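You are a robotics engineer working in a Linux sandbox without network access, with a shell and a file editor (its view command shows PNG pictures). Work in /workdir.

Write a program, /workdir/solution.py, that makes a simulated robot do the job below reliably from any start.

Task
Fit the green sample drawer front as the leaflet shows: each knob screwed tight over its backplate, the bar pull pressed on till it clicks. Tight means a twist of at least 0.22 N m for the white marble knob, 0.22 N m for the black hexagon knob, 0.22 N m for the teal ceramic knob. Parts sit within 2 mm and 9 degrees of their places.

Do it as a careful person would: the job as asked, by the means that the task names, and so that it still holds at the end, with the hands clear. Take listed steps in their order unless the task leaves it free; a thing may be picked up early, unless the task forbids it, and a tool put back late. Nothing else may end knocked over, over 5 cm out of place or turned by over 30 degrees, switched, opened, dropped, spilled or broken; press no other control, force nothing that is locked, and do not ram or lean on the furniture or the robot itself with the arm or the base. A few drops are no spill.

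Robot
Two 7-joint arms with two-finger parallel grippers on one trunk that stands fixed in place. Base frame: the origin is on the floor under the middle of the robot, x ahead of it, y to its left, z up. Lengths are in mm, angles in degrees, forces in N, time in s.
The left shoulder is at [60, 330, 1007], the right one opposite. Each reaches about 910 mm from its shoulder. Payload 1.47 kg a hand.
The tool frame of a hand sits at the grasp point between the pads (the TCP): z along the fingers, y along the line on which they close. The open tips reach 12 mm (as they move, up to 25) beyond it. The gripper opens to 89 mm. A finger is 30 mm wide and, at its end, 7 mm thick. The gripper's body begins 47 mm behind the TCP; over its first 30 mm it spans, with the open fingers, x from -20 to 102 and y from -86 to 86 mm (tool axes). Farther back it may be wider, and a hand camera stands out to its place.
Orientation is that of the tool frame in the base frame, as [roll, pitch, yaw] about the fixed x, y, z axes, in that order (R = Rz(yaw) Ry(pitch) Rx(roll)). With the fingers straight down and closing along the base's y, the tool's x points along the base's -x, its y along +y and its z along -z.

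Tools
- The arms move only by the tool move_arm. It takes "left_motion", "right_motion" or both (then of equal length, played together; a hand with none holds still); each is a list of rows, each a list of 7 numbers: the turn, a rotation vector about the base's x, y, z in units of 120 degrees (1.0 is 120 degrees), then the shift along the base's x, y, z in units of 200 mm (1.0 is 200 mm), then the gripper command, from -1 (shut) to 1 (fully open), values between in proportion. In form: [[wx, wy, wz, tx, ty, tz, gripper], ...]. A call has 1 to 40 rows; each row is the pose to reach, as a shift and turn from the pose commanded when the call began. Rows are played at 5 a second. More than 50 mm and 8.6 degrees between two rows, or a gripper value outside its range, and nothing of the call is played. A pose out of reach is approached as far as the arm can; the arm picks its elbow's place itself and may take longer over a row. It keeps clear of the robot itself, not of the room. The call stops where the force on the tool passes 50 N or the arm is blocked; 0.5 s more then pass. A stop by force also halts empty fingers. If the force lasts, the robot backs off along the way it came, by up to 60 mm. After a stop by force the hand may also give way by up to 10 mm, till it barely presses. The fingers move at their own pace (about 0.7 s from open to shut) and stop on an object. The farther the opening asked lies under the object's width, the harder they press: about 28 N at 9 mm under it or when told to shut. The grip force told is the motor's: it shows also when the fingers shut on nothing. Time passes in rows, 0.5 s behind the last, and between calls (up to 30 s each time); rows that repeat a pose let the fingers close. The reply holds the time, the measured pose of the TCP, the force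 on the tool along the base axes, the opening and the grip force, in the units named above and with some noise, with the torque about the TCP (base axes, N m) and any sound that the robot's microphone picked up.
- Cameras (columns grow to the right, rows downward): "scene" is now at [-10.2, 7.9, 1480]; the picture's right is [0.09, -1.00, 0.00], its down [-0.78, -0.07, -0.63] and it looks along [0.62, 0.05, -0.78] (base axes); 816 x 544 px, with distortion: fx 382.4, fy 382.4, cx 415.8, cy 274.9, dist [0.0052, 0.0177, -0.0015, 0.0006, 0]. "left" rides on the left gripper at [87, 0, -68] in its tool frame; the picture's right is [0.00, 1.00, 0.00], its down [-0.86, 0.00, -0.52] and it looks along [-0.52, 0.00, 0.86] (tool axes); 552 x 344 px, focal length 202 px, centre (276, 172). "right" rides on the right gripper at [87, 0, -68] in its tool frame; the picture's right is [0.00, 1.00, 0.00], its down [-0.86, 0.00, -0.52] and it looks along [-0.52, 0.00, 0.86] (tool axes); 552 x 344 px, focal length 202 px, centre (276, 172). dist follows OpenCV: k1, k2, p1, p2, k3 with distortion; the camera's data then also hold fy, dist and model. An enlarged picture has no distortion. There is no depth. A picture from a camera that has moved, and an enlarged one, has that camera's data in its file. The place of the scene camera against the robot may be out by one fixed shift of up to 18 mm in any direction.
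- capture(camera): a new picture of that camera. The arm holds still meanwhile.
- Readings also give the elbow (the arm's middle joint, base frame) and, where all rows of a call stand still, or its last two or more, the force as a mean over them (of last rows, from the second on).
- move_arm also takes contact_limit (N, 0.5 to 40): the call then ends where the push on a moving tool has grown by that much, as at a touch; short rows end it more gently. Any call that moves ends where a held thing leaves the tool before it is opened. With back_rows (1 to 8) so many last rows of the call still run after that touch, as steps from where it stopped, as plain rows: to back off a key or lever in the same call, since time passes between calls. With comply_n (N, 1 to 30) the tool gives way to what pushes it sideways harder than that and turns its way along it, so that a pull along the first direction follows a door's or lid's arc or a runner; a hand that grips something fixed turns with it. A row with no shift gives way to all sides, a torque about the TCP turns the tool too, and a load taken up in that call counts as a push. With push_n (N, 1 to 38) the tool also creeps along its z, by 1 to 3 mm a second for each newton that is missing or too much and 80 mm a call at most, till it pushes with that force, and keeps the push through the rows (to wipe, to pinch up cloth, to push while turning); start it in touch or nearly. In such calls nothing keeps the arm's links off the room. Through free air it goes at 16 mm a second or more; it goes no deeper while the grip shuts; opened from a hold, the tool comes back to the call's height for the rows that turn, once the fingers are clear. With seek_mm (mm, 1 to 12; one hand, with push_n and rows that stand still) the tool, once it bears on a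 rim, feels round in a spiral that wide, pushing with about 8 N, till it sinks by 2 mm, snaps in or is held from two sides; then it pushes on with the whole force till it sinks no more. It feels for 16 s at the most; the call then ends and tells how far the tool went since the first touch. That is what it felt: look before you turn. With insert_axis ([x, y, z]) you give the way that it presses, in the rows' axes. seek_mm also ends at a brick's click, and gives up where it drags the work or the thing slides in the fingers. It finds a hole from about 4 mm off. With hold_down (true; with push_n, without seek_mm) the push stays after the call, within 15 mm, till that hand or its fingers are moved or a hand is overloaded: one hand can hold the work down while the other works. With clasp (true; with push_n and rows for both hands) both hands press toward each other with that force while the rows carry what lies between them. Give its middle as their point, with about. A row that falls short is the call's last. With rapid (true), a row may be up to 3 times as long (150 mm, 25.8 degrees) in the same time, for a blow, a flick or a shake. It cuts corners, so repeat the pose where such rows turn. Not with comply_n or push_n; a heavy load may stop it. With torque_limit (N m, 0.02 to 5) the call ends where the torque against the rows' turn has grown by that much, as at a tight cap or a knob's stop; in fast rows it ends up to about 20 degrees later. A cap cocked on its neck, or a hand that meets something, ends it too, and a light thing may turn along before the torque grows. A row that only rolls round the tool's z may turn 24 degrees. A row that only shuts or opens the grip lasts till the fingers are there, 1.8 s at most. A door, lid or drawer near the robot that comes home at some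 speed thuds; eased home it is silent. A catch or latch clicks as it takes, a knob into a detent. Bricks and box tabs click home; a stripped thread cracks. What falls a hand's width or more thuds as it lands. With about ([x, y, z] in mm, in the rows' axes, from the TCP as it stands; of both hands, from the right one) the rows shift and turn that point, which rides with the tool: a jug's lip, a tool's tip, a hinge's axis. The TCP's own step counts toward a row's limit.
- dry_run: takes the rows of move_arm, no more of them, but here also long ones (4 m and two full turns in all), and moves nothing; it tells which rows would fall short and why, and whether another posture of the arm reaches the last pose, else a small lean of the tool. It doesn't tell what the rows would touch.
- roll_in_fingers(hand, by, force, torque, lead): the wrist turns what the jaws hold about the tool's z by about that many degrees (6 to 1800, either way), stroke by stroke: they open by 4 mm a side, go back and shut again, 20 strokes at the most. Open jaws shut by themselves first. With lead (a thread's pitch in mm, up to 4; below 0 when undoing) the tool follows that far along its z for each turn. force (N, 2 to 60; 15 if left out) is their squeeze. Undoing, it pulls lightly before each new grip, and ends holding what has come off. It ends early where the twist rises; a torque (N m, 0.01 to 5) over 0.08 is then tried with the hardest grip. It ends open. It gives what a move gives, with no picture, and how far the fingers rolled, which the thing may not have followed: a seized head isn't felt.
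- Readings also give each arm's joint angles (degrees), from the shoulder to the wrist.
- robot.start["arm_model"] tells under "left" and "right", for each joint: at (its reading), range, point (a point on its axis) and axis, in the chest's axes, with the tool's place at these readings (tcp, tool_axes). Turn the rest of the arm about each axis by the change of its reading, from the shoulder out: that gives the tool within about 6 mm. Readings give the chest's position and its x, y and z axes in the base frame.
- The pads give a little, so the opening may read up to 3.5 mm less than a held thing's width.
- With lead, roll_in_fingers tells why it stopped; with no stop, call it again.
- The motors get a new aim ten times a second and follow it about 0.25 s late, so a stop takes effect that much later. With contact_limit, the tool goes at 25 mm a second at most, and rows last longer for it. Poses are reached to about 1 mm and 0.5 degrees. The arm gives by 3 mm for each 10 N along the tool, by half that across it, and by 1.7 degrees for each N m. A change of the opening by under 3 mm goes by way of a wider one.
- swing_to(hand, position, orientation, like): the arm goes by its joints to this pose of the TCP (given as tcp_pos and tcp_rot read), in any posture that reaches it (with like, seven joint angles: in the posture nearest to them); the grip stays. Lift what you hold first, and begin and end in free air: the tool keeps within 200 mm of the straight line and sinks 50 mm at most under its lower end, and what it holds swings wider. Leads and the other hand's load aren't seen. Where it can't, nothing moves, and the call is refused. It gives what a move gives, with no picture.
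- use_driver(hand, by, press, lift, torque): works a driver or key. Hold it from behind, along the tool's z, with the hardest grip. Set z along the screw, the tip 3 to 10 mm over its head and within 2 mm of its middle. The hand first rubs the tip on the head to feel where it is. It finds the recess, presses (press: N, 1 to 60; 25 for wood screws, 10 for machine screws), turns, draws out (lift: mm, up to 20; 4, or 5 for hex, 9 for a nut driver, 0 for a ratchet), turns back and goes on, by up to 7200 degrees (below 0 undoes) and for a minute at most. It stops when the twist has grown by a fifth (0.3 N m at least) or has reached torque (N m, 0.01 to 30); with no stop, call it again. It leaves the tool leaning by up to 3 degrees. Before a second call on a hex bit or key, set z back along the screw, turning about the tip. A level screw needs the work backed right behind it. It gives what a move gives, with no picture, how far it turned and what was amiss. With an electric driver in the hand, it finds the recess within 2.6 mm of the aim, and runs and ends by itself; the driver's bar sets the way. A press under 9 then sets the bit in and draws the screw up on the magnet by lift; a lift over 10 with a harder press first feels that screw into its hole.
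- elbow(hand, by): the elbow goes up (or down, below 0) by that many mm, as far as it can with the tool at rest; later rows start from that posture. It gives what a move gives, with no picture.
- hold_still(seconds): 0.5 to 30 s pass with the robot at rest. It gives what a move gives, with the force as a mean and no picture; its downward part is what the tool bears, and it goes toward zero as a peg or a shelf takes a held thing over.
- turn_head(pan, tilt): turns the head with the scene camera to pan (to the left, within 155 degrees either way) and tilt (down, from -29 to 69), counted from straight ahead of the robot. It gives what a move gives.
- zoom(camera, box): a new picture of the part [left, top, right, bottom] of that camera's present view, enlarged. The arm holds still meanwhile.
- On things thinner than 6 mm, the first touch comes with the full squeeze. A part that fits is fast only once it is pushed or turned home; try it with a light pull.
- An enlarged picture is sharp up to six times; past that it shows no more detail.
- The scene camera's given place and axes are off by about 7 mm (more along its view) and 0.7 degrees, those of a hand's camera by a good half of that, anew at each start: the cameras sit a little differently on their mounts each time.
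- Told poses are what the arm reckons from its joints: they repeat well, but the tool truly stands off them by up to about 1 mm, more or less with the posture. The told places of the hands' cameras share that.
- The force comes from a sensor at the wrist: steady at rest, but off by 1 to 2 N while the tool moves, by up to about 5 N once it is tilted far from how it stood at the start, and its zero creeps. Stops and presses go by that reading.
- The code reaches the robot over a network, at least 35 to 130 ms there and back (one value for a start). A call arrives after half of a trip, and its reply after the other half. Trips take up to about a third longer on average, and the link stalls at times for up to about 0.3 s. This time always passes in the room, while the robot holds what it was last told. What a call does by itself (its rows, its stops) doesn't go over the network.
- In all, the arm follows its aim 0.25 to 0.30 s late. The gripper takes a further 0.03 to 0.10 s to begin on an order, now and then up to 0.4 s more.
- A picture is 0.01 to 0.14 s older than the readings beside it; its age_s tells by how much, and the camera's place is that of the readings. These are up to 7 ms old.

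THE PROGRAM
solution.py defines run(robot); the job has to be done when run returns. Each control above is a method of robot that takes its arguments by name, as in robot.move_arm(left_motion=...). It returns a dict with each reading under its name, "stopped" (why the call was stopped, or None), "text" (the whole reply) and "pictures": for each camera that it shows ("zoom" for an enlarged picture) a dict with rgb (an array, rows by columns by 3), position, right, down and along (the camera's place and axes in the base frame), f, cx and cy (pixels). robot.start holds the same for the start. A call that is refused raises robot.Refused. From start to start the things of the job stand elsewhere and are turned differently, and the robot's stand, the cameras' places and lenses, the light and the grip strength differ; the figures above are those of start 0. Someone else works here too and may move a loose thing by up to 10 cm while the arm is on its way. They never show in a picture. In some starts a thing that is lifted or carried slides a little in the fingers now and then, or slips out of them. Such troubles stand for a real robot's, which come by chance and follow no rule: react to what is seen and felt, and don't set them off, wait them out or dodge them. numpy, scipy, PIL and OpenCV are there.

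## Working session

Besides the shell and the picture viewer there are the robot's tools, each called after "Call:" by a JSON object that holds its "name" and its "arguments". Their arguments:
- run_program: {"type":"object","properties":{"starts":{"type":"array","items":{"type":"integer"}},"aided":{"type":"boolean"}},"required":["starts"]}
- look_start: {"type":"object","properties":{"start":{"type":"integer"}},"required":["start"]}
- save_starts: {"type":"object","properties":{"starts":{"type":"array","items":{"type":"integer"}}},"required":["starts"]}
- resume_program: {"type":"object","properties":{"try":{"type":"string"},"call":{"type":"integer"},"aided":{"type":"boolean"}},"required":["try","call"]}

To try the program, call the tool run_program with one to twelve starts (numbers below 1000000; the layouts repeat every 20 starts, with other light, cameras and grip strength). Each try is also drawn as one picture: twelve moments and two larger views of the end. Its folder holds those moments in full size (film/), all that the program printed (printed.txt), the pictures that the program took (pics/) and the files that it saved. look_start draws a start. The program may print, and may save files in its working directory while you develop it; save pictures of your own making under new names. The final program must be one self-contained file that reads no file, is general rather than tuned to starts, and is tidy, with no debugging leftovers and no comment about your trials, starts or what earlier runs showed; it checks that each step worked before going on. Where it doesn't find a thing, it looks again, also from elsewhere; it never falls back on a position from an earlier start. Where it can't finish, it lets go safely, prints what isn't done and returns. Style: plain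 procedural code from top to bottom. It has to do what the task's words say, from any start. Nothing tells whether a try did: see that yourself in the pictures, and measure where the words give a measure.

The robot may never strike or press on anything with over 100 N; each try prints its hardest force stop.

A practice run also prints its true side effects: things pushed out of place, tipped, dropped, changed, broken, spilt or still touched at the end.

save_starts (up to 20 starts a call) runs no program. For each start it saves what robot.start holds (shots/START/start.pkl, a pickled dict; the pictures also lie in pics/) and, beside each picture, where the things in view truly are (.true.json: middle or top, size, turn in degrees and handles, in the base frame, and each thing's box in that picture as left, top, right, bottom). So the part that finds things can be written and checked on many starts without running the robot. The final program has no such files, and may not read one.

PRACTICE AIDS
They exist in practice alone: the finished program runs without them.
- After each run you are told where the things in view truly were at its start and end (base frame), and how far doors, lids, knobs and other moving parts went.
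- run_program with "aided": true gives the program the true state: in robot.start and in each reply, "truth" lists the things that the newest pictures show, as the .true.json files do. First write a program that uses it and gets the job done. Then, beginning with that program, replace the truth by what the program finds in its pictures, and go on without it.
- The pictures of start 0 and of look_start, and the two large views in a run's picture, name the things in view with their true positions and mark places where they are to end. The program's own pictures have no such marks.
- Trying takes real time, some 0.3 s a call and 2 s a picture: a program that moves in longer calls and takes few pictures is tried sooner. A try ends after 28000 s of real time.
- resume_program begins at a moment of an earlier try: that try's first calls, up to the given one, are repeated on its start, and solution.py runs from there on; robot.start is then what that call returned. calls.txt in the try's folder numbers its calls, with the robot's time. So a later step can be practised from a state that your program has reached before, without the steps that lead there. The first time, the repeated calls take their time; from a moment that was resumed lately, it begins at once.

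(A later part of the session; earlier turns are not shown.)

```bash
cd /workdir && cat src/a_models.py src/b_vision.py
```

```text
"""Fits the green sample drawer front: three backplates, three knobs and the bar pull.

Lengths are in mm and angles in degrees. A pose is a 4 x 4 matrix. The drawer front's own frame
lies in the middle of its face, x away from the robot; a part's lies in the middle of its foot.
"""
import functools
import itertools

import cv2
import numpy as np
from scipy import ndimage
from scipy.optimize import least_squares
from scipy.spatial import ConvexHull, cKDTree
from scipy.spatial.transform import Rotation


# ---------------------------------------------------------------- geometry

def shift(x=0.0, y=0.0, z=0.0):
    pose = np.eye(4)
    pose[:3, 3] = x, y, z
    return pose


def turn(x=0.0, y=0.0, z=0.0):
    """The pose turned by this rotation vector."""
    pose = np.eye(4)
    pose[:3, :3] = cv2.Rodrigues(np.radians([x, y, z]))[0]
    return pose


def apply(pose, points):
    return np.asarray(points, float) @ pose[:3, :3].T + pose[:3, 3]


def inverse(pose):
    return np.linalg.inv(pose)


def wrap(angle, period=360.0):
    return (angle + period / 2) % period - period / 2


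def yaw_of(pose):
    return np.degrees(np.arctan2(pose[1, 0] - pose[0, 1], pose[0, 0] + pose[1, 1]))


def tilt_of(pose):
    return np.degrees(np.arccos(np.clip(pose[2, 2], -1, 1)))


def cheapest(entries):
    """The pair of a cost and a choice with the least cost."""
    return min(entries, key=lambda entry: entry[0], default=(np.inf, None))


def lathe(profile, sides=32, phase=0.0, y=0.0):
    """The corners of a solid of revolution with this (radius, height) profile."""
    angles = np.radians(phase + np.arange(sides) * 360 / sides)
    return np.array([(r * np.cos(a), y + r * np.sin(a), z) for r, z in profile for a in angles])


def block(xs, ys, zs):
    return np.array(list(itertools.product(xs, ys, zs)), float)


def bevelled(x, y, low, high, bevel):
    return np.vstack([block((dx - x, x - dx), (dy - y, y - dy), (low + dz, high - dz))
                      for dx, dy, dz in bevel * (1 - np.eye(3))])


def stepped_line(inset):
    """The line that follows the edge of the nickel plate."""
    corner = np.array([(38, 8), (26, 8), (26, 14), (12, 14), (12, 20)]) - inset
    half = np.vstack([corner, corner[::-1] * (-1, 1)])
    return np.c_[np.vstack([half, -half]), np.full(20, 5.0)]


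# ---------------------------------------------------------------- the things of the job

FRONT = np.array([85.0, 180.0])         # half sizes of the drawer front
BORDER = np.array([77.6, 172.6])        # half sizes of the gold line on it
FRONT_HEIGHT = 24.0                     # of its face over the table
TALLEST_PART = 33.0
STUD_X, STUD_Y, STUD_HEIGHT = 33.4, 115.0, 16.0
PIN_X, PIN_Y, PIN_HEIGHT = -47.6, 48.0, 11.0
OCTAGON = 1 / np.cos(np.pi / 8)
THREAD_LEAD, THREAD_LENGTH = 1.0, 6.0
THREAD_EXTRA_TURN = 26.0                # a knob is tight this far past whole turns
TIGHTENING_TORQUE = 0.32                # N m; the job asks for 0.22 at least
RACK = np.array([50.0, 100.0])          # half sizes of the rack on which the backplates lie
LEAFLET_HALF_WIDTH, LEAFLET_HEIGHT, LEAFLET_DEPTH, LEAFLET_LEAN = 210.0, 265.0, 193.0, 27.0
LEAFLET_PICTURES = np.array([(23.0, -101.0, 45.3), (25.0, 101.0, 49.3)])    # the dark ones, from its foot

# The top faces of the drawer front with its studs, pins and jig, and those of the rack.
FRONT_TOPS = [block(*np.c_[-FRONT, FRONT], (0,)), block((-100, 100), (-195, 195), (-22,))]
FRONT_TOPS += [block((x, 100), (y, 195), (-10,)) * (*corner, 1)
               for x, y in ((51, 180), (85, 138)) for corner in itertools.product((-1, 1), repeat=2)]
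FRONT_TOPS += [lathe([(5, STUD_HEIGHT)], 8) + (STUD_X, y, 0) for y in (-STUD_Y, 0, STUD_Y)]
FRONT_TOPS += [lathe([(3, PIN_HEIGHT)], 8) + (PIN_X, y, 0) for y in (-PIN_Y, PIN_Y)]
RACK_TOPS = [block(*np.c_[-RACK, RACK], (5,))] + [block((-22, 22), (y - 10, y + 10), (15,)) for y in (-72, 0, 72)]


def make_grips(point, directions, width, depth, *uses):
    """Ways to hold a part. Each has a frame at the point between the pads, whose y is the line of
    closing, and tells how far the tips reach past that point and what it is good for besides
    moving the part: to 'fit' it, or to 'pass' it to the other hand."""
    return [dict(frame=shift(*point) @ turn(z=direction - 90), width=width, depth=depth, uses=uses)
            for direction in directions]


def make_part(kind, solids, seat, period, grips, rests, leans, lines=((), ())):
    """solids: (material, corners of a convex piece); seat: its place on the drawer front;
    period: of its symmetry (0 if round); rests: the tilts at which it can lie; leans: further
    tilts where it lies against something; lines: those that show on its top and on its underside."""
    corners = np.vstack([c for _, c in solids])
    return dict(kind=kind, solids=solids, seat=shift(*seat), period=period, grips=grips, rests=rests,
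                leans=leans, lines=lines, corners=corners, height=corners[:, 2].max(),
                radius=np.hypot(corners[:, 0], corners[:, 1]).max(),
                faces=[np.unique(ConvexHull(c).equations.round(5), axis=0) for _, c in solids])


def make_plate(solids, y, period, spans, inlay):
    """spans: (directions, width) across which it can be held; inlay: the line at an inset from its edge."""
    grips = [grip for directions, width in spans
             for grip in make_grips((0, 0, 2.5), directions, width, 1.8, 'fit', 'pass')]
    hole = lathe([(7.5, 5)], 4, 45)
    return make_part('plate', solids, (STUD_X, y, 0), period, grips, (0, 180), (20, 42, 66),
                     ([hole, inlay(2.4), inlay(3.4)], [line * (1, 1, 0) for line in (hole, inlay(0.2))]))


def make_knob(material, head, y, period, width):
    grips = make_grips((0, 0, 22), range(0, 360, period or 15), width, 9, 'fit')
    grips += make_grips((0, 0, 5), range(0, 360, 15), 22, 5, 'pass')
    if period:
        grips += make_grips((0, 0, 22), range(period // 2, 360, period), 36, 9)
    solids = [(material, head), ('brass', lathe([(11, 0), (11, 14)]))]
    return make_part('knob', solids, (STUD_X, y, 5), period, grips, (0, 70, 90, 180), (30,))


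def make_bar():
    solids = [('brass', bevelled(7, 65, 22, 33, 0.85))]
    grips = make_grips((0, 0, 27.5), (0, 180), 14, 6.5, 'fit')
    for y in (-PIN_Y, PIN_Y):
        solids += [('brass', lathe(leg, 16, 0, y)) for leg in ([(8, 0), (8, 12), (5.5, 16)], [(5.5, 16), (5.5, 22)])]
        grips += make_grips((0, y, 7), (90, 270), 16, 5, 'pass')
    ends = [block((-6, 6), (y,), (32.8,)) for y in (-64.5, 64.5)]
    return make_part('bar', solids, (PIN_X, 0, 0), 180, grips, (0, 93, 180), (15, 35), (ends, ()))


# In the order of the leaflet's steps.
PARTS = {
    'round brass backplate': make_plate(
        [('brass', lathe([(25.6, 0), (26, 0.4), (26, 4.6), (25.6, 5)], 48))], STUD_Y, 90,
        [(range(0, 360, 15), 52)], lambda inset: lathe([(26 - inset, 5)], 48)),
    'stepped nickel backplate': make_plate(
        [('nickel', bevelled(x, y, 0, 5, 0.4)) for x, y in ((38, 8), (26, 14), (12, 20))], 0, 180,
        [((90, 270), 40), ((0, 180), 76)], stepped_line),
    'copper octagon backplate': make_plate(
        [('copper', lathe([(25 * OCTAGON, 0.2), (25 * OCTAGON, 4.8)], 8, 22.5))], -STUD_Y, 90,
        [(range(0, 360, 45), 50)], lambda inset: lathe([((25 - inset) * OCTAGON, 5)], 8, 22.5)),
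    'white marble knob': make_knob(
        'white', lathe([(15.6, 14), (17, 15.4), (17, 29.5), (16.5, 30.5), (15.5, 31)]), STUD_Y, 0, 34),
    'black hexagon knob': make_knob(
        'black', lathe([(17, 14), (18.5, 15.1), (18.5, 29.1), (14.2, 32)], 6), 0, 60, 32),
    'teal ceramic knob': make_knob(
        'teal', lathe([(12, 14), (15.8, 14.8), (17.25, 16.4), (17.25, 26.4), (16.1, 28), (9, 33)]), -STUD_Y, 0, 34.5),
    'bar pull': make_bar(),
}


# ---------------------------------------------------------------- pictures

# Share of red, share of blue, their spread, the range of brightness, where the table's is 1, and
# how far a paler highlight counts.
MATERIALS = {
    'brass': (0.445, 0.185, 0.045, 0.15, 1.6, 0.7),
    'copper': (0.525, 0.18, 0.05, 0.12, 1.5, 0.7),
    'nickel': (0.34, 0.325, 0.04, 0.2, 1.6, 0),
    'white': (0.345, 0.323, 0.035, 0.36, 1.7, 0),
    'black': (0.355, 0.305, 0.05, 0.0, 0.36, 0),
    'teal': (0.22, 0.37, 0.09, 0.05, 1.2, 0),
    'wood': (0.42, 0.235, 0.055, 0.4, 1.3, 0),
}
FAINT, CLEAR = 0.28, 0.5                # scores of a match that is worth a closer look, and of a sure one


def table_colour(picture):
    """The colour that the grey table has in a wide picture of this camera."""
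    rows, columns = picture['rgb'].shape[:2]
    pixels = picture['rgb'][rows // 5:-rows // 5:2, columns // 8:-columns // 8:2].reshape(-1, 3).astype(float)
    light = pixels.mean(1)
    grey = (np.ptp(pixels, axis=1) < 0.3 * light) & (light > np.percentile(light, 40))
    return np.median(pixels[grey] if grey.any() else pixels, axis=0)


def make_view(picture, white, mount=np.eye(4)):
    """A colour-balanced picture with its camera's pose; mount corrects the told pose."""
    pose = shift(*picture['position'])
    axes = np.array([picture['right'], picture['down'], picture['along']], float).T
    pose[:3, :3] = Rotation.from_matrix(axes).as_matrix()
    return dict(pose=pose @ mount, f=picture['f'], centre=np.array([picture['cx'], picture['cy']]) - 0.5,
                image=(picture['rgb'] / white).astype(np.float32),
                covered=np.zeros(picture['rgb'].shape[:2], np.uint8))


def project(view, points):
    local = (np.asarray(points, float) - view['pose'][:3, 3]) @ view['pose'][:3, :3]
    return view['f'] * local[..., :2] / np.maximum(local[..., 2:], 1) + view['centre']


def on_level(view, pixels, z):
    """Where the rays of these pixels meet the height z."""
    flat = (np.asarray(pixels, float) - view['centre']) / view['f']
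    rays = np.concatenate([flat, np.ones_like(flat[..., :1])], -1) @ view['pose'][:3, :3].T
    eye = view['pose'][:3, 3]
    return eye + rays * (z - eye[2]) / np.minimum(rays[..., 2:], -1e-3)


def in_picture(view, pixels, margin=3):
    return ((pixels > margin) & (pixels < np.array(view['image'].shape[1::-1]) - 1 - margin)).all(-1)


def cover(view, corners):
    """A copy of the view in which no part is sought where this convex solid shows."""
    hull = cv2.convexHull(project(view, corners).clip(-5000, 5000).astype(np.int32))
    return dict(view, covered=cv2.fillConvexPoly(view['covered'].copy(), hull, 1))


def sample(image, pixels):
    """The values of an image at a two-dimensional array of pixel positions."""
    pixels = pixels.astype(np.float32)
    return cv2.remap(image, pixels[..., 0], pixels[..., 1], cv2.INTER_LINEAR, borderMode=cv2.BORDER_REPLICATE)


def blur(image, sigma):
    return cv2.GaussianBlur(image, (0, 0), sigma)


def likeness(image, material):
    """How much each pixel looks like the material, from 0 to 1."""
    red, blue, spread, dark, bright, gloss = MATERIALS[material]
    light = image.mean(-1)
    reds, blues = ((image[..., channel] + 0.01) / (3 * light + 0.03) for channel in (0, 2))
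    hue = 0
    for weight, wash in [(1, 0)] + [(gloss, np.clip(light - 0.55, 0, 0.8))] * (gloss > 0):
        gap = np.hypot(reds - red - wash * (1 / 3 - red), blues - blue - wash * (1 / 3 - blue))
        hue = np.maximum(hue, weight * np.exp(-0.5 * (gap / spread) ** 4))
    return hue * np.clip(1 + (light - dark) / 0.1, 0, 1) * np.clip(1 + (bright - light) / 0.15, 0, 1)


def edge_tensor(image, sigma):
    """The products xx, xy and yy of the colour gradients. Hue counts for more than shade."""
    light = image.mean(2, keepdims=True)
    features = blur(np.dstack([np.log(light + 0.15), 2.5 * (image - light) / (light + 0.25)]), sigma)
    dx, dy = (cv2.Sobel(features, cv2.CV_32F, *order, scale=1 / 8) for order in ((1, 0), (0, 1)))
    return np.dstack([(dx * dx).sum(2), (dx * dy).sum(2), (dy * dy).sum(2)])


def across(view, points, tangents):
    """The pixels of points on edges, and the unit normals of the edges in the picture."""
    pixels = project(view, points)
    normals = (project(view, points + 0.1 * tangents) - pixels)[:, ::-1] * (1, -1)
    return pixels, normals / (np.linalg.norm(normals, axis=1, keepdims=True) + 1e-9)


def along_loop(loop, step):
    """Evenly spaced points on a closed line, with their directions."""
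    sides = np.roll(loop, -1, 0) - loop
    lengths = np.linalg.norm(sides, axis=1) + 1e-9
    ends = np.cumsum(lengths)
    places = np.arange(step / 2, ends[-1], step)
    k = np.searchsorted(ends, places)
    directions = sides[k] / lengths[k, None]
    return loop[k] + directions * (places - ends[k] + lengths[k])[:, None], directions


# ---------------------------------------------------------------- the drawer front and the cameras

def patches(mask):
    """The convex outlines of the patches in a mask, largest first."""
    mask = cv2.morphologyEx(mask.astype(np.uint8), cv2.MORPH_CLOSE, np.ones((7, 7), np.uint8))
    contours = cv2.findContours(mask, cv2.RETR_EXTERNAL, cv2.CHAIN_APPROX_SIMPLE)[0]
    return [cv2.convexHull(c)[:, 0] for c in sorted(contours, key=cv2.contourArea, reverse=True)[:12]]


def green_patches(view):
    image = blur(view['image'], 1.2)
    return patches((image[..., 1] > 1.13 * image[..., 0]) & (image.mean(2) < 0.45))


def rectangle(view, patch, z):
    """The rectangle round a patch at the height z: its pose, with y along it, and its half sizes."""
    centre, sizes, yaw = cv2.minAreaRect(on_level(view, patch, z)[:, :2].astype(np.float32))
    return shift(*centre, z) @ turn(z=wrap(yaw + 90 * (sizes[0] > sizes[1]), 180)), np.sort(sizes) / 2


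def guess_front(view):
    """A rough pose of the drawer front from its green patch, whose size tells the distance."""
    eye = view['pose'][:3, 3]
    for patch in green_patches(view)[:3]:
        pose, (short, long) = rectangle(view, patch, eye[2] - 1000)
        if 1.5 * short < long < 2.4 * short and 125 < long < 450:
            return shift(*(pose[:3, 3] - eye) * (FRONT[1] / long - 1)) @ pose
    return None


def find_rack(views, front):
    """The pose of the wooden rack's foot, or None."""
    table = front[2, 3] - FRONT_HEIGHT
    for view in views:
        view = cover(view, apply(front, np.vstack(FRONT_TOPS) * (1.05, 1.03, 1)))
        for patch in patches((likeness(blur(view['image'], 1.2), 'wood') > 0.5) & (view['covered'] == 0))[:4]:
            pose, sizes = rectangle(view, patch, table + 4)
            if abs(sizes - RACK).max() < 8:
                return shift(z=-4) @ pose
    return None


def find_leaflet(views, front):
    """The pose of the leaflet's foot, from the two dark pictures at its lower edge, or None."""
    table = front[2, 3] - FRONT_HEIGHT
    for view in views:
        moments = [cv2.moments(patch) for patch in green_patches(view)]
        spots = [(m['m10'] / m['m00'], m['m01'] / m['m00']) for m in moments if 2500 < m['m00'] < 20000]
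        for pair in itertools.permutations(spots, 2):
            right, left = (on_level(view, spot, table + z) for spot, z in zip(pair, LEAFLET_PICTURES[:, 2]))
            printed = LEAFLET_PICTURES[1] - LEAFLET_PICTURES[0]
            yaw = np.degrees(np.arctan2(*(left - right)[1::-1]) - np.arctan2(*printed[1::-1]))
            if abs(np.linalg.norm(left - right) - np.linalg.norm(printed)) < 12 and abs(wrap(yaw)) < 70:
                return shift(*(left + right) / 2) @ turn(z=yaw) @ shift(*-LEAFLET_PICTURES.mean(0))
    return None


def gold_ridges(view):
    image = view['image']
    gold = image[..., 0] - 0.5 * image[..., 2]
    return np.maximum(blur(gold, 0.9) - blur(gold, 2.5), 0) * (blur(image[..., 1] - image[..., 0], 4) > 0.02)


def border_points():
    corners = np.array([(1, 1, 0), (-1, 1, 0), (-1, -1, 0), (1, -1, 0)]) * np.append(BORDER, 0)
    return along_loop(corners, 5.0)


def snap_front(views, front):
    """The shift of the drawer front, up to 40 mm, that lays its border best on these views."""
    shifts = block(*[np.arange(-40, 41, 4.0)] * 3)
    points, scores = apply(front, border_points()[0][::2]) + shifts[:, None], 0
    for view in views:
        pixels = project(view, points)
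        ridges = blur(np.minimum(gold_ridges(view), 0.06), 2)
        scores += (sample(ridges, pixels) * in_picture(view, pixels)).sum(1)
    return shift(*shifts[scores.argmax()]) @ front


def fit_border(views, front, front_play, mount_play, reaches=(14, 8, 4, 2, 2)):
    """Fits the front's pose and the camera's mount to the gold border in these views.

    The plays tell how far each may be off: x, y, z and yaw; three shifts and three turns.
    Returns both, or None if the border isn't there."""
    points, tangents = border_points()
    plays = np.array([*front_play, *mount_play], float)
    ridges = [gold_ridges(view) for view in views]

    def unpack(values):
        mount = shift(*values[4:7]) @ turn(*values[7:])
        return (shift(*values[:3]) @ front @ turn(z=values[3]), mount,
                [dict(view, pose=view['pose'] @ mount) for view in views])

    def misses(scaled):
        pose, _, corrected = unpack(scaled * plays)
        gaps = np.concatenate([((project(view, apply(pose, points[good])) - found) * normals).sum(1)
                               for view, (good, found, normals) in zip(corrected, matches)])
        return np.r_[gaps / (1 + (gaps / 0.5) ** 2) ** 0.25, 0.5 * scaled]

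    scaled = np.zeros(10)
    for reach in reaches:
        pose, _, corrected = unpack(scaled * plays)
        steps = np.linspace(-reach, reach, 20 * reach + 1)
        matches = []
        for view, ridge in zip(corrected, ridges):
            pixels, normals = across(view, apply(pose, points), tangents @ pose[:3, :3].T)
            values = sample(ridge, pixels[:, None] + steps[:, None] * normals[:, None])
            best = ndimage.gaussian_filter1d(values, 5).argmax(1)
            good = (values.max(1) > 0.025) & (abs(steps[best]) < reach) & in_picture(view, pixels, 5)
            matches.append((good, (pixels + steps[best, None] * normals)[good], normals[good]))
        fit = least_squares(misses, scaled, max_nfev=30)
        scaled = fit.x
    if (abs(fit.fun) < 0.55).sum() < 50 * len(views):
        return None
    return unpack(scaled * plays)[:2]


# ---------------------------------------------------------------- finding parts

def outline(part, pose, eye, step):
    """Points on the edges of a part that show from the eye, and their directions."""
    eye = apply(inverse(pose), eye)
    basis = np.linalg.svd(eye[None])[2]
    loops = []
    for k, (_, corners) in enumerate(part['solids']):
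        rays = (corners - eye) @ basis.T
        hull = cv2.convexHull((rays[:, 1:] / rays[:, :1]).astype(np.float32), returnPoints=False)
        points, directions = along_loop(corners[hull[:, 0]], step)
        shown = np.ones(len(points), bool)
        for faces in part['faces'][:k] + part['faces'][k + 1:]:
            slopes = (eye - points) @ faces[:, :3].T + 1e-9
            meets = (0.15 - points @ faces[:, :3].T - faces[:, 3]) / slopes
            shown &= np.where(slopes < 0, meets, 0).max(1).clip(0) > np.where(slopes > 0, meets, 1).min(1)
        loops.append((points[shown], directions[shown]))
    loops += [along_loop(line, step) for line in part['lines'][int(eye[2] < 0)]]
    points, directions = (np.vstack(column) for column in zip(*loops))
    return apply(pose, points), directions @ pose[:3, :3].T


def paint(part, pose, eye, to_pixels, shape):
    """A mask for each material of a part as it shows from the eye."""
    canvas = np.zeros(shape, np.uint8)
    materials = sorted({material for material, _ in part['solids']})
    solids = [(material, apply(pose, corners)) for material, corners in part['solids']]
    for material, corners in sorted(solids, key=lambda solid: -np.linalg.norm(solid[1].mean(0) - eye)):
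        hull = cv2.convexHull(to_pixels(corners).round().astype(np.int32))
        cv2.fillConvexPoly(canvas, hull, materials.index(material) + 1)
    return {material: canvas == k + 1 for k, material in enumerate(materials)}


def middle(part, pose):
    return apply(pose, (0, 0, part['height'] / 2))


def resting(part, attitude, x, y, level):
    """The pose of a part in this attitude whose middle is over (x, y) and which lies on the level."""
    centre = middle(part, attitude)
    return shift(x - centre[0], y - centre[1], level - apply(attitude, part['corners'])[:, 2].min()) @ attitude


def attitudes(part, tilts, leans=(0,)):
    """The ways in which a part can lie at these tilts and leans, in steps fine enough for a search."""
    found = []
    for tilt, lean in itertools.product(tilts, leans):
        step = (6 if part['radius'] > 30 else 15) * (2 if lean else 1)
        yaws = range(0, 360 if tilt % 180 else part['period'] or 1, step)
        found += [turn(z=side) @ turn(y=lean) @ turn(z=yaw - side) @ turn(y=tilt)
                  for yaw in yaws for side in range(0, 360 if lean else 1, 45)]
    return found


def edge_on(part, pose, eye):
    """Whether a plate shows so little of its face that any straight edge would pass for it."""
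    sight = eye - pose[:3, 3]
    return part['kind'] == 'plate' and abs(pose[:3, 2] @ sight) < 0.45 * np.linalg.norm(sight)


def match_tile(view, part, ways, x, y, level, half):
    """For each attitude, the best place of a part within a square on one level, with its score."""
    cell = 1.25
    eye = view['pose'][:3, 3]
    z = level + min(part['height'] / 2, 14)
    body = int((part['radius'] + part['height'] * 0.6 + 4) / cell)
    span = int(half / cell) + 1
    grid = np.arange(-body - span, body + span + 1) * cell
    pixels = project(view, np.dstack([*np.meshgrid(x + grid, y + grid), np.full((len(grid),) * 2, z)]))
    inside = in_picture(view, pixels) & (sample(view['covered'], pixels) == 0)
    if not inside[body:-body, body:-body].any():
        return []
    image = sample(blur(view['image'], max(0.3, 0.4 * cell * view['f'] / np.linalg.norm(eye - (x, y, z)))), pixels)
    xx, xy, yy = blur(edge_tensor(image, 0.5), 0.7).transpose(2, 0, 1)
    edges = np.dstack([xx - yy, 2 * xy]) * (inside / (xx + yy + 0.035 ** 2))[..., None]
    materials = sorted({material for material, _ in part['solids']})
    layers = np.dstack([edges] + [likeness(image, m) * inside for m in materials]).astype(np.float32)
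    evidence = blur(layers[..., 2:].max(2), 3) * blur(np.hypot(layers[..., 0], layers[..., 1]), 6)
    if evidence[body:-body, body:-body].max() < 0.04:
        return []

    def to_cells(points):
        return ((eye + (points - eye) * (z - eye[2]) / (points[:, 2:] - eye[2]))[:, :2] - (x, y)) / cell + body

    found = []
    for attitude in ways:
        pose = resting(part, attitude, x, y, level)
        if edge_on(part, pose, eye):
            continue
        points, directions = outline(part, pose, eye, 1.5)
        cells = to_cells(points)
        angles = 2 * np.arctan2(*(to_cells(points + directions) - cells).T[::-1])
        columns, rows = cells.round().astype(int).clip(0, 2 * body).T
        template = np.zeros((2 * body + 1, 2 * body + 1, layers.shape[2]), np.float32)
        np.add.at(template[..., :2], (rows, columns), -np.c_[np.cos(angles), np.sin(angles)] / len(points))
        masks = np.dstack(list(paint(part, pose, eye, to_cells, template.shape[:2]).values()))
        template[..., 2:] = masks / masks.sum()
        _, score, _, (column, row) = cv2.minMaxLoc(cv2.matchTemplate(layers, template, cv2.TM_CCORR))
        found.append((score, shift((column - span) * cell, (row - span) * cell) @ pose))
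    return found


def refine(view, part, pose, play, axes=np.eye(3)):
    """Fits a part's outline to the edges in a picture. Returns a score from 0 to 1 and the pose.

    play tells how far the given pose may be off: three shifts and three turns in the given axes."""
    if 'edges' not in view:
        view['edges'] = edge_tensor(view['image'], 1.0)
    eye, start, centre = view['pose'][:3, 3], pose, middle(part, pose)
    scale = view['f'] / max((centre - eye) @ view['pose'][:3, 2], 20)
    values = np.zeros(6)
    for reach in (4.0, 3.0, 2.2, 1.5, 1.0, 0.8, 0.8, 0.8):
        points, directions = outline(part, pose, eye, 1.0)
        pixels, normals = across(view, points, directions)
        steps = np.linspace(-1, 1, 41) * max(reach * scale, 1.5)
        xx, xy, yy = sample(view['edges'], pixels[:, None] + steps[:, None] * normals[:, None]).transpose(2, 0, 1)
        nx, ny = normals.T[:, :, None]
        strength = np.sqrt(np.maximum(2 * (xx * nx * nx + 2 * xy * nx * ny + yy * ny * ny) - 1.3 * (xx + yy), 0))
        peaks = (strength[:, 1:-1] >= strength[:, :-2]) & (strength[:, 1:-1] > strength[:, 2:])
        clarity = strength[:, 1:-1] / (strength[:, 1:-1] + 0.025) * peaks
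        best = (clarity * np.exp(-(steps[1:-1] / steps[-1]) ** 2)).argmax(1)
        shown = in_picture(view, pixels)
        weights = clarity[np.arange(len(best)), best] * shown
        pulls = np.stack([((project(view, points + e) - pixels) * normals).sum(1) for e in np.eye(3)], 1)
        jacobian = np.c_[pulls @ axes, np.radians(np.cross(points - middle(part, pose), pulls) @ axes)] * play
        gaps = steps[best + 1] + jacobian @ values
        for _ in range(4):
            near = 1 / (1 + ((gaps - jacobian @ values) / (0.35 * steps[-1])) ** 2)
            weighted = jacobian.T * weights ** 2 * near / (0.35 * steps[-1]) ** 2 / 4
            values = np.linalg.solve(weighted @ jacobian + np.eye(6), weighted @ gaps)
        offset = values * play
        pose = shift(*(centre + axes @ offset[:3])) @ turn(*axes @ offset[3:]) @ shift(*-centre) @ start
    close = np.exp(-((gaps - jacobian @ values) / max(0.8 * scale, 1.3)) ** 2)
    score = (np.clip((weights - 0.15) / 0.4, 0, 1) * close).mean()
    masks = paint(part, pose, eye, lambda corners: project(view, corners), view['image'].shape[:2])
    area = sum(mask.sum() for mask in masks.values()) + 1
    for material, mask in masks.items():
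        if mask.any():
            score *= min(1, 0.02 + 1.25 * likeness(view['image'][mask], material).mean()) ** np.sqrt(mask.sum() / area)
    return score, pose


def trust(part, pose):
    """In doubt, a part is taken to be upright; a plate's plain underside fits its top as well."""
    return 1 if tilt_of(pose) < 45 else 0.8 if part['kind'] == 'plate' else 0.87


def best_of(matches):
    return max(matches, key=lambda match: match[0], default=(0.0, None))


def search(view, part, ways, spots):
    """The best match of a part in one of these attitudes and squares (x, y, level, half size):
    its score and pose."""
    found = sorted((match for spot in spots for match in match_tile(view, part, ways, *spot)),
                   key=lambda match: -match[0])
    tried = []
    for score, pose in found:
        if len(tried) < 8 and score > 0.75 and all(not alike(part, pose, other, 4, 20) for _, other in tried):
            flat = abs(pose[2, 2]) > 0.99
            tried.append(refine(view, part, pose, (5, 5, 0.5, 0.7, 0.7, 10) if flat else (5, 5, 2, 12, 12, 12)))
    return best_of((score * trust(part, pose), pose) for score, pose in tried
                   if not edge_on(part, pose, view['pose'][:3, 3]))


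def offsets(part, pose, other):
    """How far a part's two poses lie apart: the shift of its foot, the tilt and the turn."""
    between = inverse(other) @ pose
    return between[:3, 3], tilt_of(between), wrap(yaw_of(between), part['period']) if part['period'] else 0.0


def alike(part, pose, other, distance, angle):
    gap, tilt, yaw = offsets(part, pose, other)
    return np.linalg.norm(gap) < distance and tilt < angle and abs(yaw) < angle
```

```bash
cd /workdir && cat src/c_robot.py
```

```text
# ---------------------------------------------------------------- the robot

# A hand's pose is kept here with its z toward the wrist and its x toward the camera, so that an
# unturned pose has the fingers straight down.
FLIP = turn(x=180)
SIDES = {'left': 1, 'right': -1}
SHOULDER = np.array([60.0, 330.0, 1007.0])
WRIST, REACH = 245.0, 722.5             # the wrist behind the grasp point, and its reach from the shoulder
FULL_OPENING = 89.0
PARKED = np.array([340.0, 430.0, 1120.0])
MEETING_X = 490.0                       # where the hands pass a part
WORK_AREA = np.array([190.0, 400.0])    # half sizes round the drawer front; no part is dragged out of it
LOOK_HEIGHT, STAND_OFF = 55.0, 80.0
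STRIPS = (0, 380, -380)                 # of the table, from the middle of the drawer front
MOST_TRIES = 30                         # for each part


class Unfinished(Exception):
    """The job cannot go on."""


def call(job, control, **arguments):
    reply = getattr(job['robot'], control)(**arguments)
    job['readings'].update(reply)
    return reply


def hand_pose(job, hand):
    pose = shift(*job['readings'][hand + '_tcp_pos'])
    pose[:3, :3] = Rotation.from_euler('xyz', job['readings'][hand + '_tcp_rot'], degrees=True).as_matrix()
    return pose @ FLIP


def tip_length(opening):
    """How far the fingertips reach past the grasp point."""
    return np.interp(opening, (0, 15, 25, 35, 45, 55, 70, 89), (24.8, 25.2, 25, 24.4, 23.5, 22.1, 18.6, 12))


def open_width(width):
    return min(width + (14 if width > 38 else 18), FULL_OPENING)


def bearing(hand, pose):
    return np.degrees(np.arctan2(pose[1, 3] - SIDES[hand] * SHOULDER[1], pose[0, 3] - SHOULDER[0]))


def turn_vector(pose):
    return Rotation.from_matrix(pose[:3, :3]).as_rotvec(degrees=True)


def way(hand, start, end, step, turn_step=6.0):
    """Poses on the straight way between two. The hand leans over the shortest way, and rolls
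    through the side away from the shoulder."""
    ends = []
    for pose in (start, end):
        yaw = bearing(hand, pose) + wrap(yaw_of(pose) - bearing(hand, pose))
        ends.append(np.r_[pose[:3, 3], yaw, turn_vector(pose @ turn(z=-yaw))])
    change = ends[1] - ends[0]
    count = int(max(np.linalg.norm(change[:3]) / step, np.linalg.norm(change[3:]) / turn_step)) + 1
    return [shift(*v[:3]) @ turn(*v[4:]) @ turn(z=v[3]) for v in np.linspace(*ends, count + 1)[1:]]


def rows_for(job, hand, poses):
    start = hand_pose(job, hand)
    grip = job['opening'][hand] / FULL_OPENING * 2 - 1
    rows = [[*turn_vector(pose @ inverse(start)) / 120, *(pose - start)[:3, 3] / 200, grip] for pose in poses]
    return {hand + '_motion': np.array(rows).tolist()}


def move(job, hand, target, step=40.0, **options):
    """Moves a hand straight to a pose. Returns why it was stopped, or None."""
    poses = way(hand, hand_pose(job, hand), target, step)
    for chunk in np.array_split(poses, (len(poses) - 1) // 24 + 1):
        between = inverse(hand_pose(job, hand)) @ chunk[0]
        if np.linalg.norm(between[:3, 3]) > 48 or np.linalg.norm(turn_vector(between)) > 8.4:
            return 'the arm has fallen behind'
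        stopped = call(job, 'move_arm', **rows_for(job, hand, chunk), **options)['stopped']
        if stopped:
            return stopped
    return None


def stand(job, hand, rows, **options):
    return call(job, 'move_arm', **rows_for(job, hand, [hand_pose(job, hand)] * rows), **options)


def set_fingers(job, hand, opening):
    job['opening'][hand] = opening
    if abs(job['readings'][hand + '_opening'] - opening) > 1.5:
        stand(job, hand, 3)


def rise(job, hand, by):
    return move(job, hand, shift(z=by) @ hand_pose(job, hand), 15)


def strain(hand, pose):
    """How awkward a pose is for an arm; infinite where it is out of the question."""
    shoulder = SHOULDER * (1, SIDES[hand], 1)
    distance = np.linalg.norm(apply(pose, (0, 0, WRIST)) - shoulder)
    yaw = wrap(yaw_of(pose) - bearing(hand, pose))
    pitch, roll = np.degrees([np.arctan2(-pose[2, 0], pose[2, 2]), np.arcsin(np.clip(pose[2, 1], -1, 1))])
    if not (280 < distance < REACH and abs(yaw) < 160 and -71 < pitch < 37 and abs(roll) < 32):
        return np.inf
    return (pitch / 15) ** 2 + (roll / 8) ** 2 + (yaw / 70) ** 2 + (max(distance - 660, 0) / 30) ** 2


def can_follow(job, hand, stations):
    """Whether the arm can go through these poses from where it is."""
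    stations = [hand_pose(job, hand)] + stations
    poses = [pose for leg in zip(stations, stations[1:]) for pose in way(hand, *leg, 300, 45)]
    return 'fall short' not in job['robot'].dry_run(**rows_for(job, hand, poses))['text']


def swing_home(job, hand):
    """Takes an arm by its joints to its parking place, in a posture that suits work on the table."""
    goal = dict(hand=hand, position=(PARKED * (1, SIDES[hand], 1)).tolist(), orientation=[180.0, 0.0, 0.0])
    try:
        call(job, 'swing_to', like=[-20, -20, 0, 110, 0, 90, -20], **goal)
    except job['robot'].Refused:
        call(job, 'swing_to', **goal)
    job['postures'][hand] = np.array(job['readings'][hand + '_joint angles'])


def park(job, hand):
    """Takes a hand out of the way, and unwinds its arm if that has got into an odd posture."""
    place = shift(*PARKED * (1, SIDES[hand], 1))
    if np.linalg.norm((hand_pose(job, hand) - place)[:3, 3]) > 30:
        rise(job, hand, max(0, job['table'] + 150 - hand_pose(job, hand)[2, 3]))
        travel(job, hand, place)
        if abs(job['readings'][hand + '_joint angles'] - job['postures'][hand]).max() > 22:
            swing_home(job, hand)


def other_hand(hand):
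    return 'left' if hand == 'right' else 'right'


def use_hand(job, hand):
    park(job, other_hand(hand))


# ---------------------------------------------------------------- keeping clear of things

MAP_CORNER, MAP_CELL, MAP_SHAPE = np.array([100.0, -900.0]), 1.0, (1800, 1100)


def leaflet_slice(job, height, margin):
    """The corners of the leaflet and its stand at one height."""
    near = height * np.tan(np.radians(LEAFLET_LEAN)) - margin
    side = LEAFLET_HALF_WIDTH + margin
    return apply(job['leaflet'], block((near, LEAFLET_DEPTH), (-side, side), (height,)))


def relief(job, margin, *without):
    """A map of how high things stand on the table, each widened by the margin."""
    solids = [apply(job['front']['scene'], top) for top in FRONT_TOPS]
    solids += [apply(pose, corners) for name, pose in job['poses'].items() if name not in without
               for _, corners in PARTS[name]['solids']]
    if job['rack'] is not None:
        solids += [apply(job['rack'], top) for top in RACK_TOPS]
    if job['leaflet'] is not None:
        solids += [leaflet_slice(job, height, 8) for height in np.arange(5, LEAFLET_HEIGHT + 10, 8)]
    heights = np.full(MAP_SHAPE, job['table'], np.float32)
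    for corners in sorted(solids, key=lambda corners: corners[:, 2].max()):
        cells = ((corners[:, :2] - MAP_CORNER) / MAP_CELL).round().astype(np.int32)
        cv2.fillConvexPoly(heights, cv2.convexHull(cells), corners[:, 2].max())
    size = 2 * int(margin / MAP_CELL) + 1
    return cv2.dilate(heights, cv2.getStructuringElement(cv2.MORPH_ELLIPSE, (size, size)))


def height_at(heights, points):
    cells = ((points[..., :2] - MAP_CORNER) / MAP_CELL).round().astype(int).clip(0, np.array(MAP_SHAPE[::-1]) - 1)
    return heights[cells[..., 1], cells[..., 0]]


def clearance(heights, pose, points):
    points = apply(pose, points)
    return (points[:, 2] - height_at(heights, points)).min()


def filled(xs, ys, zs, step):
    return block(*[np.linspace(low, high, int((high - low) / step) + 2) for low, high in (xs, ys, zs)])


@functools.lru_cache(None)
def hand_shape(narrow, wide):
    """Points that fill a hand whose fingers move between two openings."""
    tip = -tip_length(narrow)
    half = np.vstack([filled((-15, 15), (narrow / 2, wide / 2 + 7), (tip, tip + 17), 6),
                      filled((-15, 15), (narrow / 2, wide / 2 + 16), (tip + 17, tip + 47), 10),
                      filled((-20, 20), (0, wide / 2 + 42), (tip + 47, 77), 16),
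                      filled((20, 104), (0, 28), (47, 120), 20),
                      filled((-50, 50), (0, 50), (85, 300), 30)])
    return np.vstack([half, half * (1, -1, 1)])


@functools.lru_cache(None)
def part_shape(name):
    """The corners of a part, and points on the lines between some of them."""
    corners = [c[::max(1, len(c) // 25)] for _, c in PARTS[name]['solids']]
    between = [a + (a[::-1] - a) * share for a in corners for share in np.arange(0.1, 0.55, 0.1)]
    return np.vstack([PARTS[name]['corners'], *between])


def travel(job, hand, target):
    """Takes a hand to a pose over all that is in the way. A load is carried low and slowly."""
    name, held = job['held'].get(hand, (None, None))
    opening = round(job['readings'][hand + '_opening'])
    shape = hand_shape(opening, opening)
    if name:
        shape = np.vstack([shape, apply(held, part_shape(name))])
    heights = np.maximum(relief(job, 10, name), job['table'] + TALLEST_PART)
    start = hand_pose(job, hand)
    safe = max(pose[2, 3] - clearance(heights, pose, shape) for pose in [start] + way(hand, start, target, 8))
    safe += 7 if name else 15
    for station in [shift(z=max(0, safe - pose[2, 3])) @ pose for pose in (start, target)] + [target]:
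        if np.abs(station - hand_pose(job, hand)).max() > 1.0 or station is target:
            stopped = move(job, hand, station, 18 if name else 40)
            if stopped or (name and not holds(job, hand)):
                return False
    return np.linalg.norm((hand_pose(job, hand) - target)[:3, 3]) < 4


def holds(job, hand):
    return job['readings'][hand + '_opening'] > 8


# ---------------------------------------------------------------- looking

def take_view(job, camera):
    """A wide picture of a camera. The first one also tells its colour cast and where it sits."""
    picture = call(job, 'capture', camera=camera)['pictures'][camera]
    if camera not in job['cameras']:
        view = make_view(picture, 1.0)
        carrier = hand_pose(job, camera) if camera in SIDES else np.eye(4)
        job['cameras'][camera] = dict(view, pose=inverse(carrier) @ view['pose'], mount=np.eye(4),
                                      white=table_colour(picture))
    return make_view(picture, job['cameras'][camera]['white'], job['cameras'][camera]['mount'])


def zoom_view(job, camera, point, half):
    """An enlarged picture that shows at least this much to all sides of a point."""
    lens = job['cameras'][camera]
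    carrier = hand_pose(job, camera) if camera in SIDES else np.eye(4)
    wide = dict(lens, pose=carrier @ lens['pose'] @ lens['mount'])
    size = np.array(lens['image'].shape[1::-1], float)
    depth = max(apply(inverse(wide['pose']), point)[2], 30)
    reach = size * np.clip(half * lens['f'] / depth / size[1], 1 / 12, 0.49)
    centre = np.clip(project(wide, point), reach, size - reach)
    picture = call(job, 'zoom', camera=camera, box=[*map(float, centre - reach), *map(float, centre + reach)])
    return make_view(picture['pictures']['zoom'], lens['white'], lens['mount'])


def find_front(job):
    """Finds the drawer front with the head, which then stays as it is. Returns a close view of it."""
    for pan, tilt in ((0, 48), (25, 52), (-25, 52), (0, 62), (0, 35)):
        call(job, 'turn_head', pan=pan, tilt=tilt)
        job['cameras'].pop('scene', None)
        front = guess_front(take_view(job, 'scene'))
        if front is not None:
            view = zoom_view(job, 'scene', front[:3, 3], 220)
            fit = fit_border([view], snap_front([view], front), (20, 20, 20, 5), [1e-3] * 6)
            if fit:
                job['front']['scene'], job['table'] = fit[0], fit[0][2, 3] - FRONT_HEIGHT
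                job['leaflet'] = find_leaflet(table_views(job), fit[0])
                return view
    raise Unfinished('the drawer front was not found')


def feel_front(job, hand, front):
    """The height of the drawer front's face, by a light touch of the shut fingertips."""
    spot = front @ shift(-35, SIDES[hand] * STUD_Y, tip_length(0))
    set_fingers(job, hand, 0)
    travel(job, hand, shift(z=30) @ spot)
    touched = move(job, hand, shift(z=-25) @ spot, 2.5, contact_limit=3)
    rise(job, hand, 4)
    touched = touched and move(job, hand, shift(z=-8) @ hand_pose(job, hand), 0.6, contact_limit=2)
    height = hand_pose(job, hand)[2, 3] - tip_length(0)
    rise(job, hand, 50)
    return height if touched else None


def calibrate_hand(job, hand):
    """Finds how a hand's camera is mounted and where that arm has the drawer front."""
    use_hand(job, hand)
    side, front = SIDES[hand], job['front']['scene']
    for height in (115, 145):
        views = []
        set_fingers(job, hand, FULL_OPENING)
        for x, y, z, yaw in ((-60, 30, 0, 0), (-60, 30, 0, -100), (-30, 150, -15, -90),
                             (-30, 150, -15, 0), (-90, 150, -30, 60), (-90, 30, -30, 60)):
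            travel(job, hand, front @ shift(x, side * y, height + z) @ turn(z=side * yaw))
            views.append(take_view(job, hand))
        mount_play = (5, 5, 5, 0.7, 0.7, 0.7)
        fit = fit_border(views, snap_front(views, front), (20, 20, 40, 3), mount_play)
        face = fit and feel_front(job, hand, fit[0])
        fit = face and fit_border(views, shift(z=face - fit[0][2, 3]) @ fit[0], (20, 20, 1e-3, 3), mount_play)
        if fit:
            job['front'][hand], job['cameras'][hand]['mount'] = fit
            return
    raise Unfinished(f'the {hand} hand could not make out the drawer front')


def calibrate_head(job, view, front):
    """Corrects the scene camera's place so that it has the drawer front where a hand found it."""
    correction = front @ inverse(job['front']['scene'])
    mount = inverse(view['pose']) @ correction @ view['pose']
    fit = fit_border([dict(view, pose=view['pose'] @ mount)], front, [1e-3] * 4, (10, 10, 10, 0.7, 0.7, 0.7))
    job['cameras']['scene']['mount'] = mount @ fit[1] if fit else mount
    job['front']['scene'], job['table'] = front, front[2, 3] - FRONT_HEIGHT
    if job['leaflet'] is not None:
        job['leaflet'] = correction @ job['leaflet']


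def follow_front(job, hand):
    """Looks with a hand over the drawer front where exactly that is for this arm now: the front has
    some play in its jig, and the arm's readings change with its posture."""
    fit = fit_border([take_view(job, hand)], job['front'][hand], (0.4, 0.4, 0.4, 0.1), [1e-3] * 6, (6, 3, 2))
    if fit:
        job['front'][hand] = fit[0]


def table_views(job, x=40):
    """Three views of the head across the table: its middle, its left and its right."""
    return [zoom_view(job, 'scene', apply(job['front']['scene'], (x, y, 0)), 240) for y in STRIPS]


def heights_near(job, heights, point, half):
    """The heights in a square round a point, as far as a part may come to lie on them."""
    found = height_at(heights, point + filled((-half, half), (-half, half), (0, 0), 3))
    return np.where(found < job['table'] + FRONT_HEIGHT + 7, found, job['table'])


def settle(heights, part, pose, eye):
    """Slides a part along the line of sight until it lies on what is under its middle."""
    sight = middle(part, pose) - eye
    for drop in np.arange(-FRONT_HEIGHT - 2, FRONT_HEIGHT + 2):
        moved = shift(*sight * drop / -sight[2]) @ pose
        if apply(moved, part['corners'])[:, 2].min() < height_at(heights, middle(part, moved)) + 0.5:
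            return moved
    return pose


def without_leaflet(job, view, part):
    """A view in which the leaflet isn't taken for a part, except for the margin that this part may hide."""
    if job['leaflet'] is None:
        return view
    side = LEAFLET_HALF_WIDTH + 3
    sheet = block((0,), (-side, side), (1.35 * part['height'], 300))
    return cover(view, apply(job['leaflet'] @ turn(y=LEAFLET_LEAN), sheet))


def scan(job, view, name, ways, centres, half):
    """The best match of a part in squares around these points, but not at places that have misled twice."""
    part, heights, misleading = PARTS[name], relief(job, 4, *PARTS), job['misleading'][name]
    view = without_leaflet(job, view, part)
    for place, other in itertools.combinations(misleading, 2):
        if np.linalg.norm(place - other) < 25:
            view = cover(view, place + block(*[(-15, 15)] * 3))
    spots = [(*centre[:2], heights_near(job, heights, centre, half).mean(), half) for centre in centres]
    score, pose = search(view, part, ways, spots)
    return score, settle(heights, part, pose, view['pose'][:3, 3]) if score else None


def still_to_fit(job):
    return [name for name in PARTS if name not in job['fitted']]


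def survey(job):
    """Looks over the table with the head and notes roughly where each loose part lies."""
    for hand in SIDES:
        park(job, hand)
    front, views = job['front']['scene'], functools.lru_cache(None)(functools.partial(table_views, job))
    for thing, pose in (('leaflet', find_leaflet(views(40), front)), ('rack', find_rack(views(40), front))):
        job[thing] = job[thing] if pose is None else pose
    far, near = ([apply(front, block(xs, (y - 95, y + 95), (0,))) for y in STRIPS] for xs in ((-100, 90, 280), (-280,)))
    for name in still_to_fit(job):
        part, last = PARTS[name], job['poses'].pop(name, None)
        upright, toppled = attitudes(part, (0,)), attitudes(part, part['rests'][1:])
        rounds = [(40, upright, far, 95), (40, toppled, far, 95), (-230, upright + toppled, near, 95),
                  (40, attitudes(part, (0,), part['leans'][:1]), far, 95)]
        if last is not None:
            rounds.insert(0, (40, upright + toppled * (part['kind'] != 'plate'), [[middle(part, last)]] * 3, 40))
        best = (FAINT, None)
        for x, ways, strips, half in rounds:
            for view, strip in zip(views(x), strips):
                best = best_of([best, scan(job, view, name, ways, strip, half)])
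            if best[0] > CLEAR:
                break
        if best[1] is not None:
            job['poses'][name] = best[1]


def sweep(job, name):
    """Looks for a part from above with the hands' cameras, all over the table."""
    front, heights, best = job['front']['scene'], relief(job, 20), (FAINT, None)
    ways = attitudes(PARTS[name], PARTS[name]['rests'])
    for hand, y, x in itertools.product(SIDES, (90, 290, 490), (-200, -20, 160)):
        aim = front @ shift(x, SIDES[hand] * y)
        stations = [aim @ turn(z=yaw) @ turn(y=-lean) @ shift(z=130) for yaw in (0, -50, 50) for lean in (0, 20, 40)]
        cost, station = cheapest((strain(hand, station), station) for station in stations
                                 if clearance(heights, station, hand_shape(FULL_OPENING, FULL_OPENING)) > 20)
        if cost < np.inf and best[0] < CLEAR:
            use_hand(job, hand)
            set_fingers(job, hand, FULL_OPENING)
            travel(job, hand, station)
            centres = apply(aim, block((-110, 0, 110), (-110, 0, 110), (0,)))
            best = best_of([best, scan(job, take_view(job, hand), name, ways, centres, 56)])
    for hand in SIDES:
        park(job, hand)
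    if best[1] is not None:
        job['poses'][name] = best[1]


def locate(job, name):
    """Looks for a part with the head, then with the hands, then once more where it was given up."""
    for look in (survey, functools.partial(sweep, name=name), survey):
        look(job)
        if name in job['poses']:
            return
        if look is not survey:
            job['misleading'][name] = []
    raise Unfinished(f'the {name} is nowhere to be seen')


def count_near(poses, pose):
    """How many of these poses of a hand are close to this one."""
    return sum(np.linalg.norm((pose - other)[:3, 3]) < 30 and np.linalg.norm(turn_vector(pose @ inverse(other))) < 35
               for other in poses)


def steadiness(heights, name, pose):
    """How well a part could lie in a pose: 1 if it is borne on all sides of its middle, sinks into
    nothing and, on level ground, has one of the tilts at which it rests."""
    part, points = PARTS[name], apply(pose, part_shape(name))
    ground = height_at(heights, points)
    gaps = points[:, 2] - ground
    sides = (points - middle(part, pose)) @ lathe([(1, 0)], 12).T > -3
    faults = [(max(gaps[side].min() for side in sides.T), (2.5, 8), 0.55),
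              (-gaps.min(), (2, 5), 0.88),
              (heights.min() - points[:, 2].min(), (3, 8), 0.7),
              (abs(tilt_of(pose) - np.array(part['rests'])).min() * (np.ptp(ground) < 1), (2, 7), 0.8)]
    return np.prod([np.interp(fault, span, (1, least)) for fault, span, least in faults])


def lift_out(heights, name, pose, eye):
    """Slides a part that was measured a little too deep back along the line of sight, onto what bears it."""
    points = apply(pose, part_shape(name))
    lowest = points[points[:, 2] < points[:, 2].min() + 1.5]
    sunk = np.median(height_at(heights, lowest) - lowest[:, 2]) - 1
    sight = eye - middle(PARTS[name], pose)
    return shift(*sight * sunk / sight[2]) @ pose if 0 < sunk < 4 else pose


def measure(job, view, name):
    """The score and the pose of a part near its noted place, however it lies there."""
    part, expected, heights = PARTS[name], job['poses'][name], relief(job, 1, name)
    centre, view = middle(part, expected), without_leaflet(job, view, part)
    levels, counts = np.unique(heights_near(job, heights, centre, 45), return_counts=True)
    spots = [(*centre[:2], level, 30) for level in levels[counts > 0.03 * counts.sum()]]
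    hole_turns = range(0, 90, 15) if part['period'] == 90 else (0,)
    matches = []
    for leans in ((0,), part['leans']):
        found = [match for match in [search(view, part, attitudes(part, part['rests'], leans), spots)] if match[0]]
        for start, yaw in itertools.product([expected] + [pose for _, pose in found], hole_turns):
            score, pose = refine(view, part, start @ turn(z=yaw), (5, 5, 6, 15, 15, 15))
            found.append((0.97 * score * trust(part, pose), pose))
        matches += [(score * steadiness(heights, name, pose), pose) for score, pose in found]
        if best_of(matches)[0] > (0.85 if part['kind'] == 'plate' else 0.65):
            break
    score, pose = best_of(matches)
    return score, lift_out(heights, name, pose, view['pose'][:3, 3])


def look_at(job, hands, name):
    """Measures a part from close by with the camera of one of these hands. Returns that hand, or
    None if the part isn't where it was thought to be."""
    part, heights, stations = PARTS[name], relief(job, 10), []
    centre = middle(part, job['poses'][name])
    for hand, yaw, lean, back, up in itertools.product(
            hands, range(-120, 121, 30), (0, 15, 30, 45), (0, 35), (75, 115)):
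        station = shift(*centre) @ turn(z=yaw) @ turn(y=-lean) @ shift(-back, 0, up + 0.3 * part['radius'])
        if clearance(heights, station, hand_shape(FULL_OPENING, FULL_OPENING)) > 15:
            end_on = abs(station[:3, 0] @ job['poses'][name][:3, 1]) * (part['kind'] == 'bar')
            cost = strain(hand, station) + back / 30 + up / 20 + 2 * end_on ** 2
            stations.append((cost + 4 * count_near(job['setbacks'], station), (hand, station)))
    cost, choice = cheapest(stations)
    if cost < np.inf:
        hand, station = choice
        use_hand(job, hand)
        set_fingers(job, hand, FULL_OPENING)
        travel(job, hand, station)
        score, pose = measure(job, zoom_view(job, hand, centre, part['radius'] + 30), name)
        if score > CLEAR:
            job['poses'][name] = pose
            return hand
        job['setbacks'].append(station)
    job['misleading'][name].append(centre)
    return None


def look_in_hand(job, hand):
    """Measures how the part has shifted and turned between the fingers, if it can be made out."""
    name, held = job['held'][hand]
    part, tool = PARTS[name], hand_pose(job, hand)
    view = zoom_view(job, hand, middle(part, tool @ held), part['radius'] + 8)
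    best = (0.9 * CLEAR, tool @ held)
    for x, z in ((0, 0), (0, -4), (-5, 0), (5, 0), (0, -8), (0, -12)):
        score, pose = refine(view, part, tool @ shift(x, 0, z) @ held, (3, 0.4, 2, 1.5, 4, 1.5), tool[:3, :3])
        best = best_of([best, (score - 0.04 * bool(x or z), pose)])
        if best[0] > 0.75:
            break
    seen = inverse(tool) @ best[1]
    job['held'][hand] = name, shift(y=(middle(part, held) - middle(part, seen))[1]) @ seen
```

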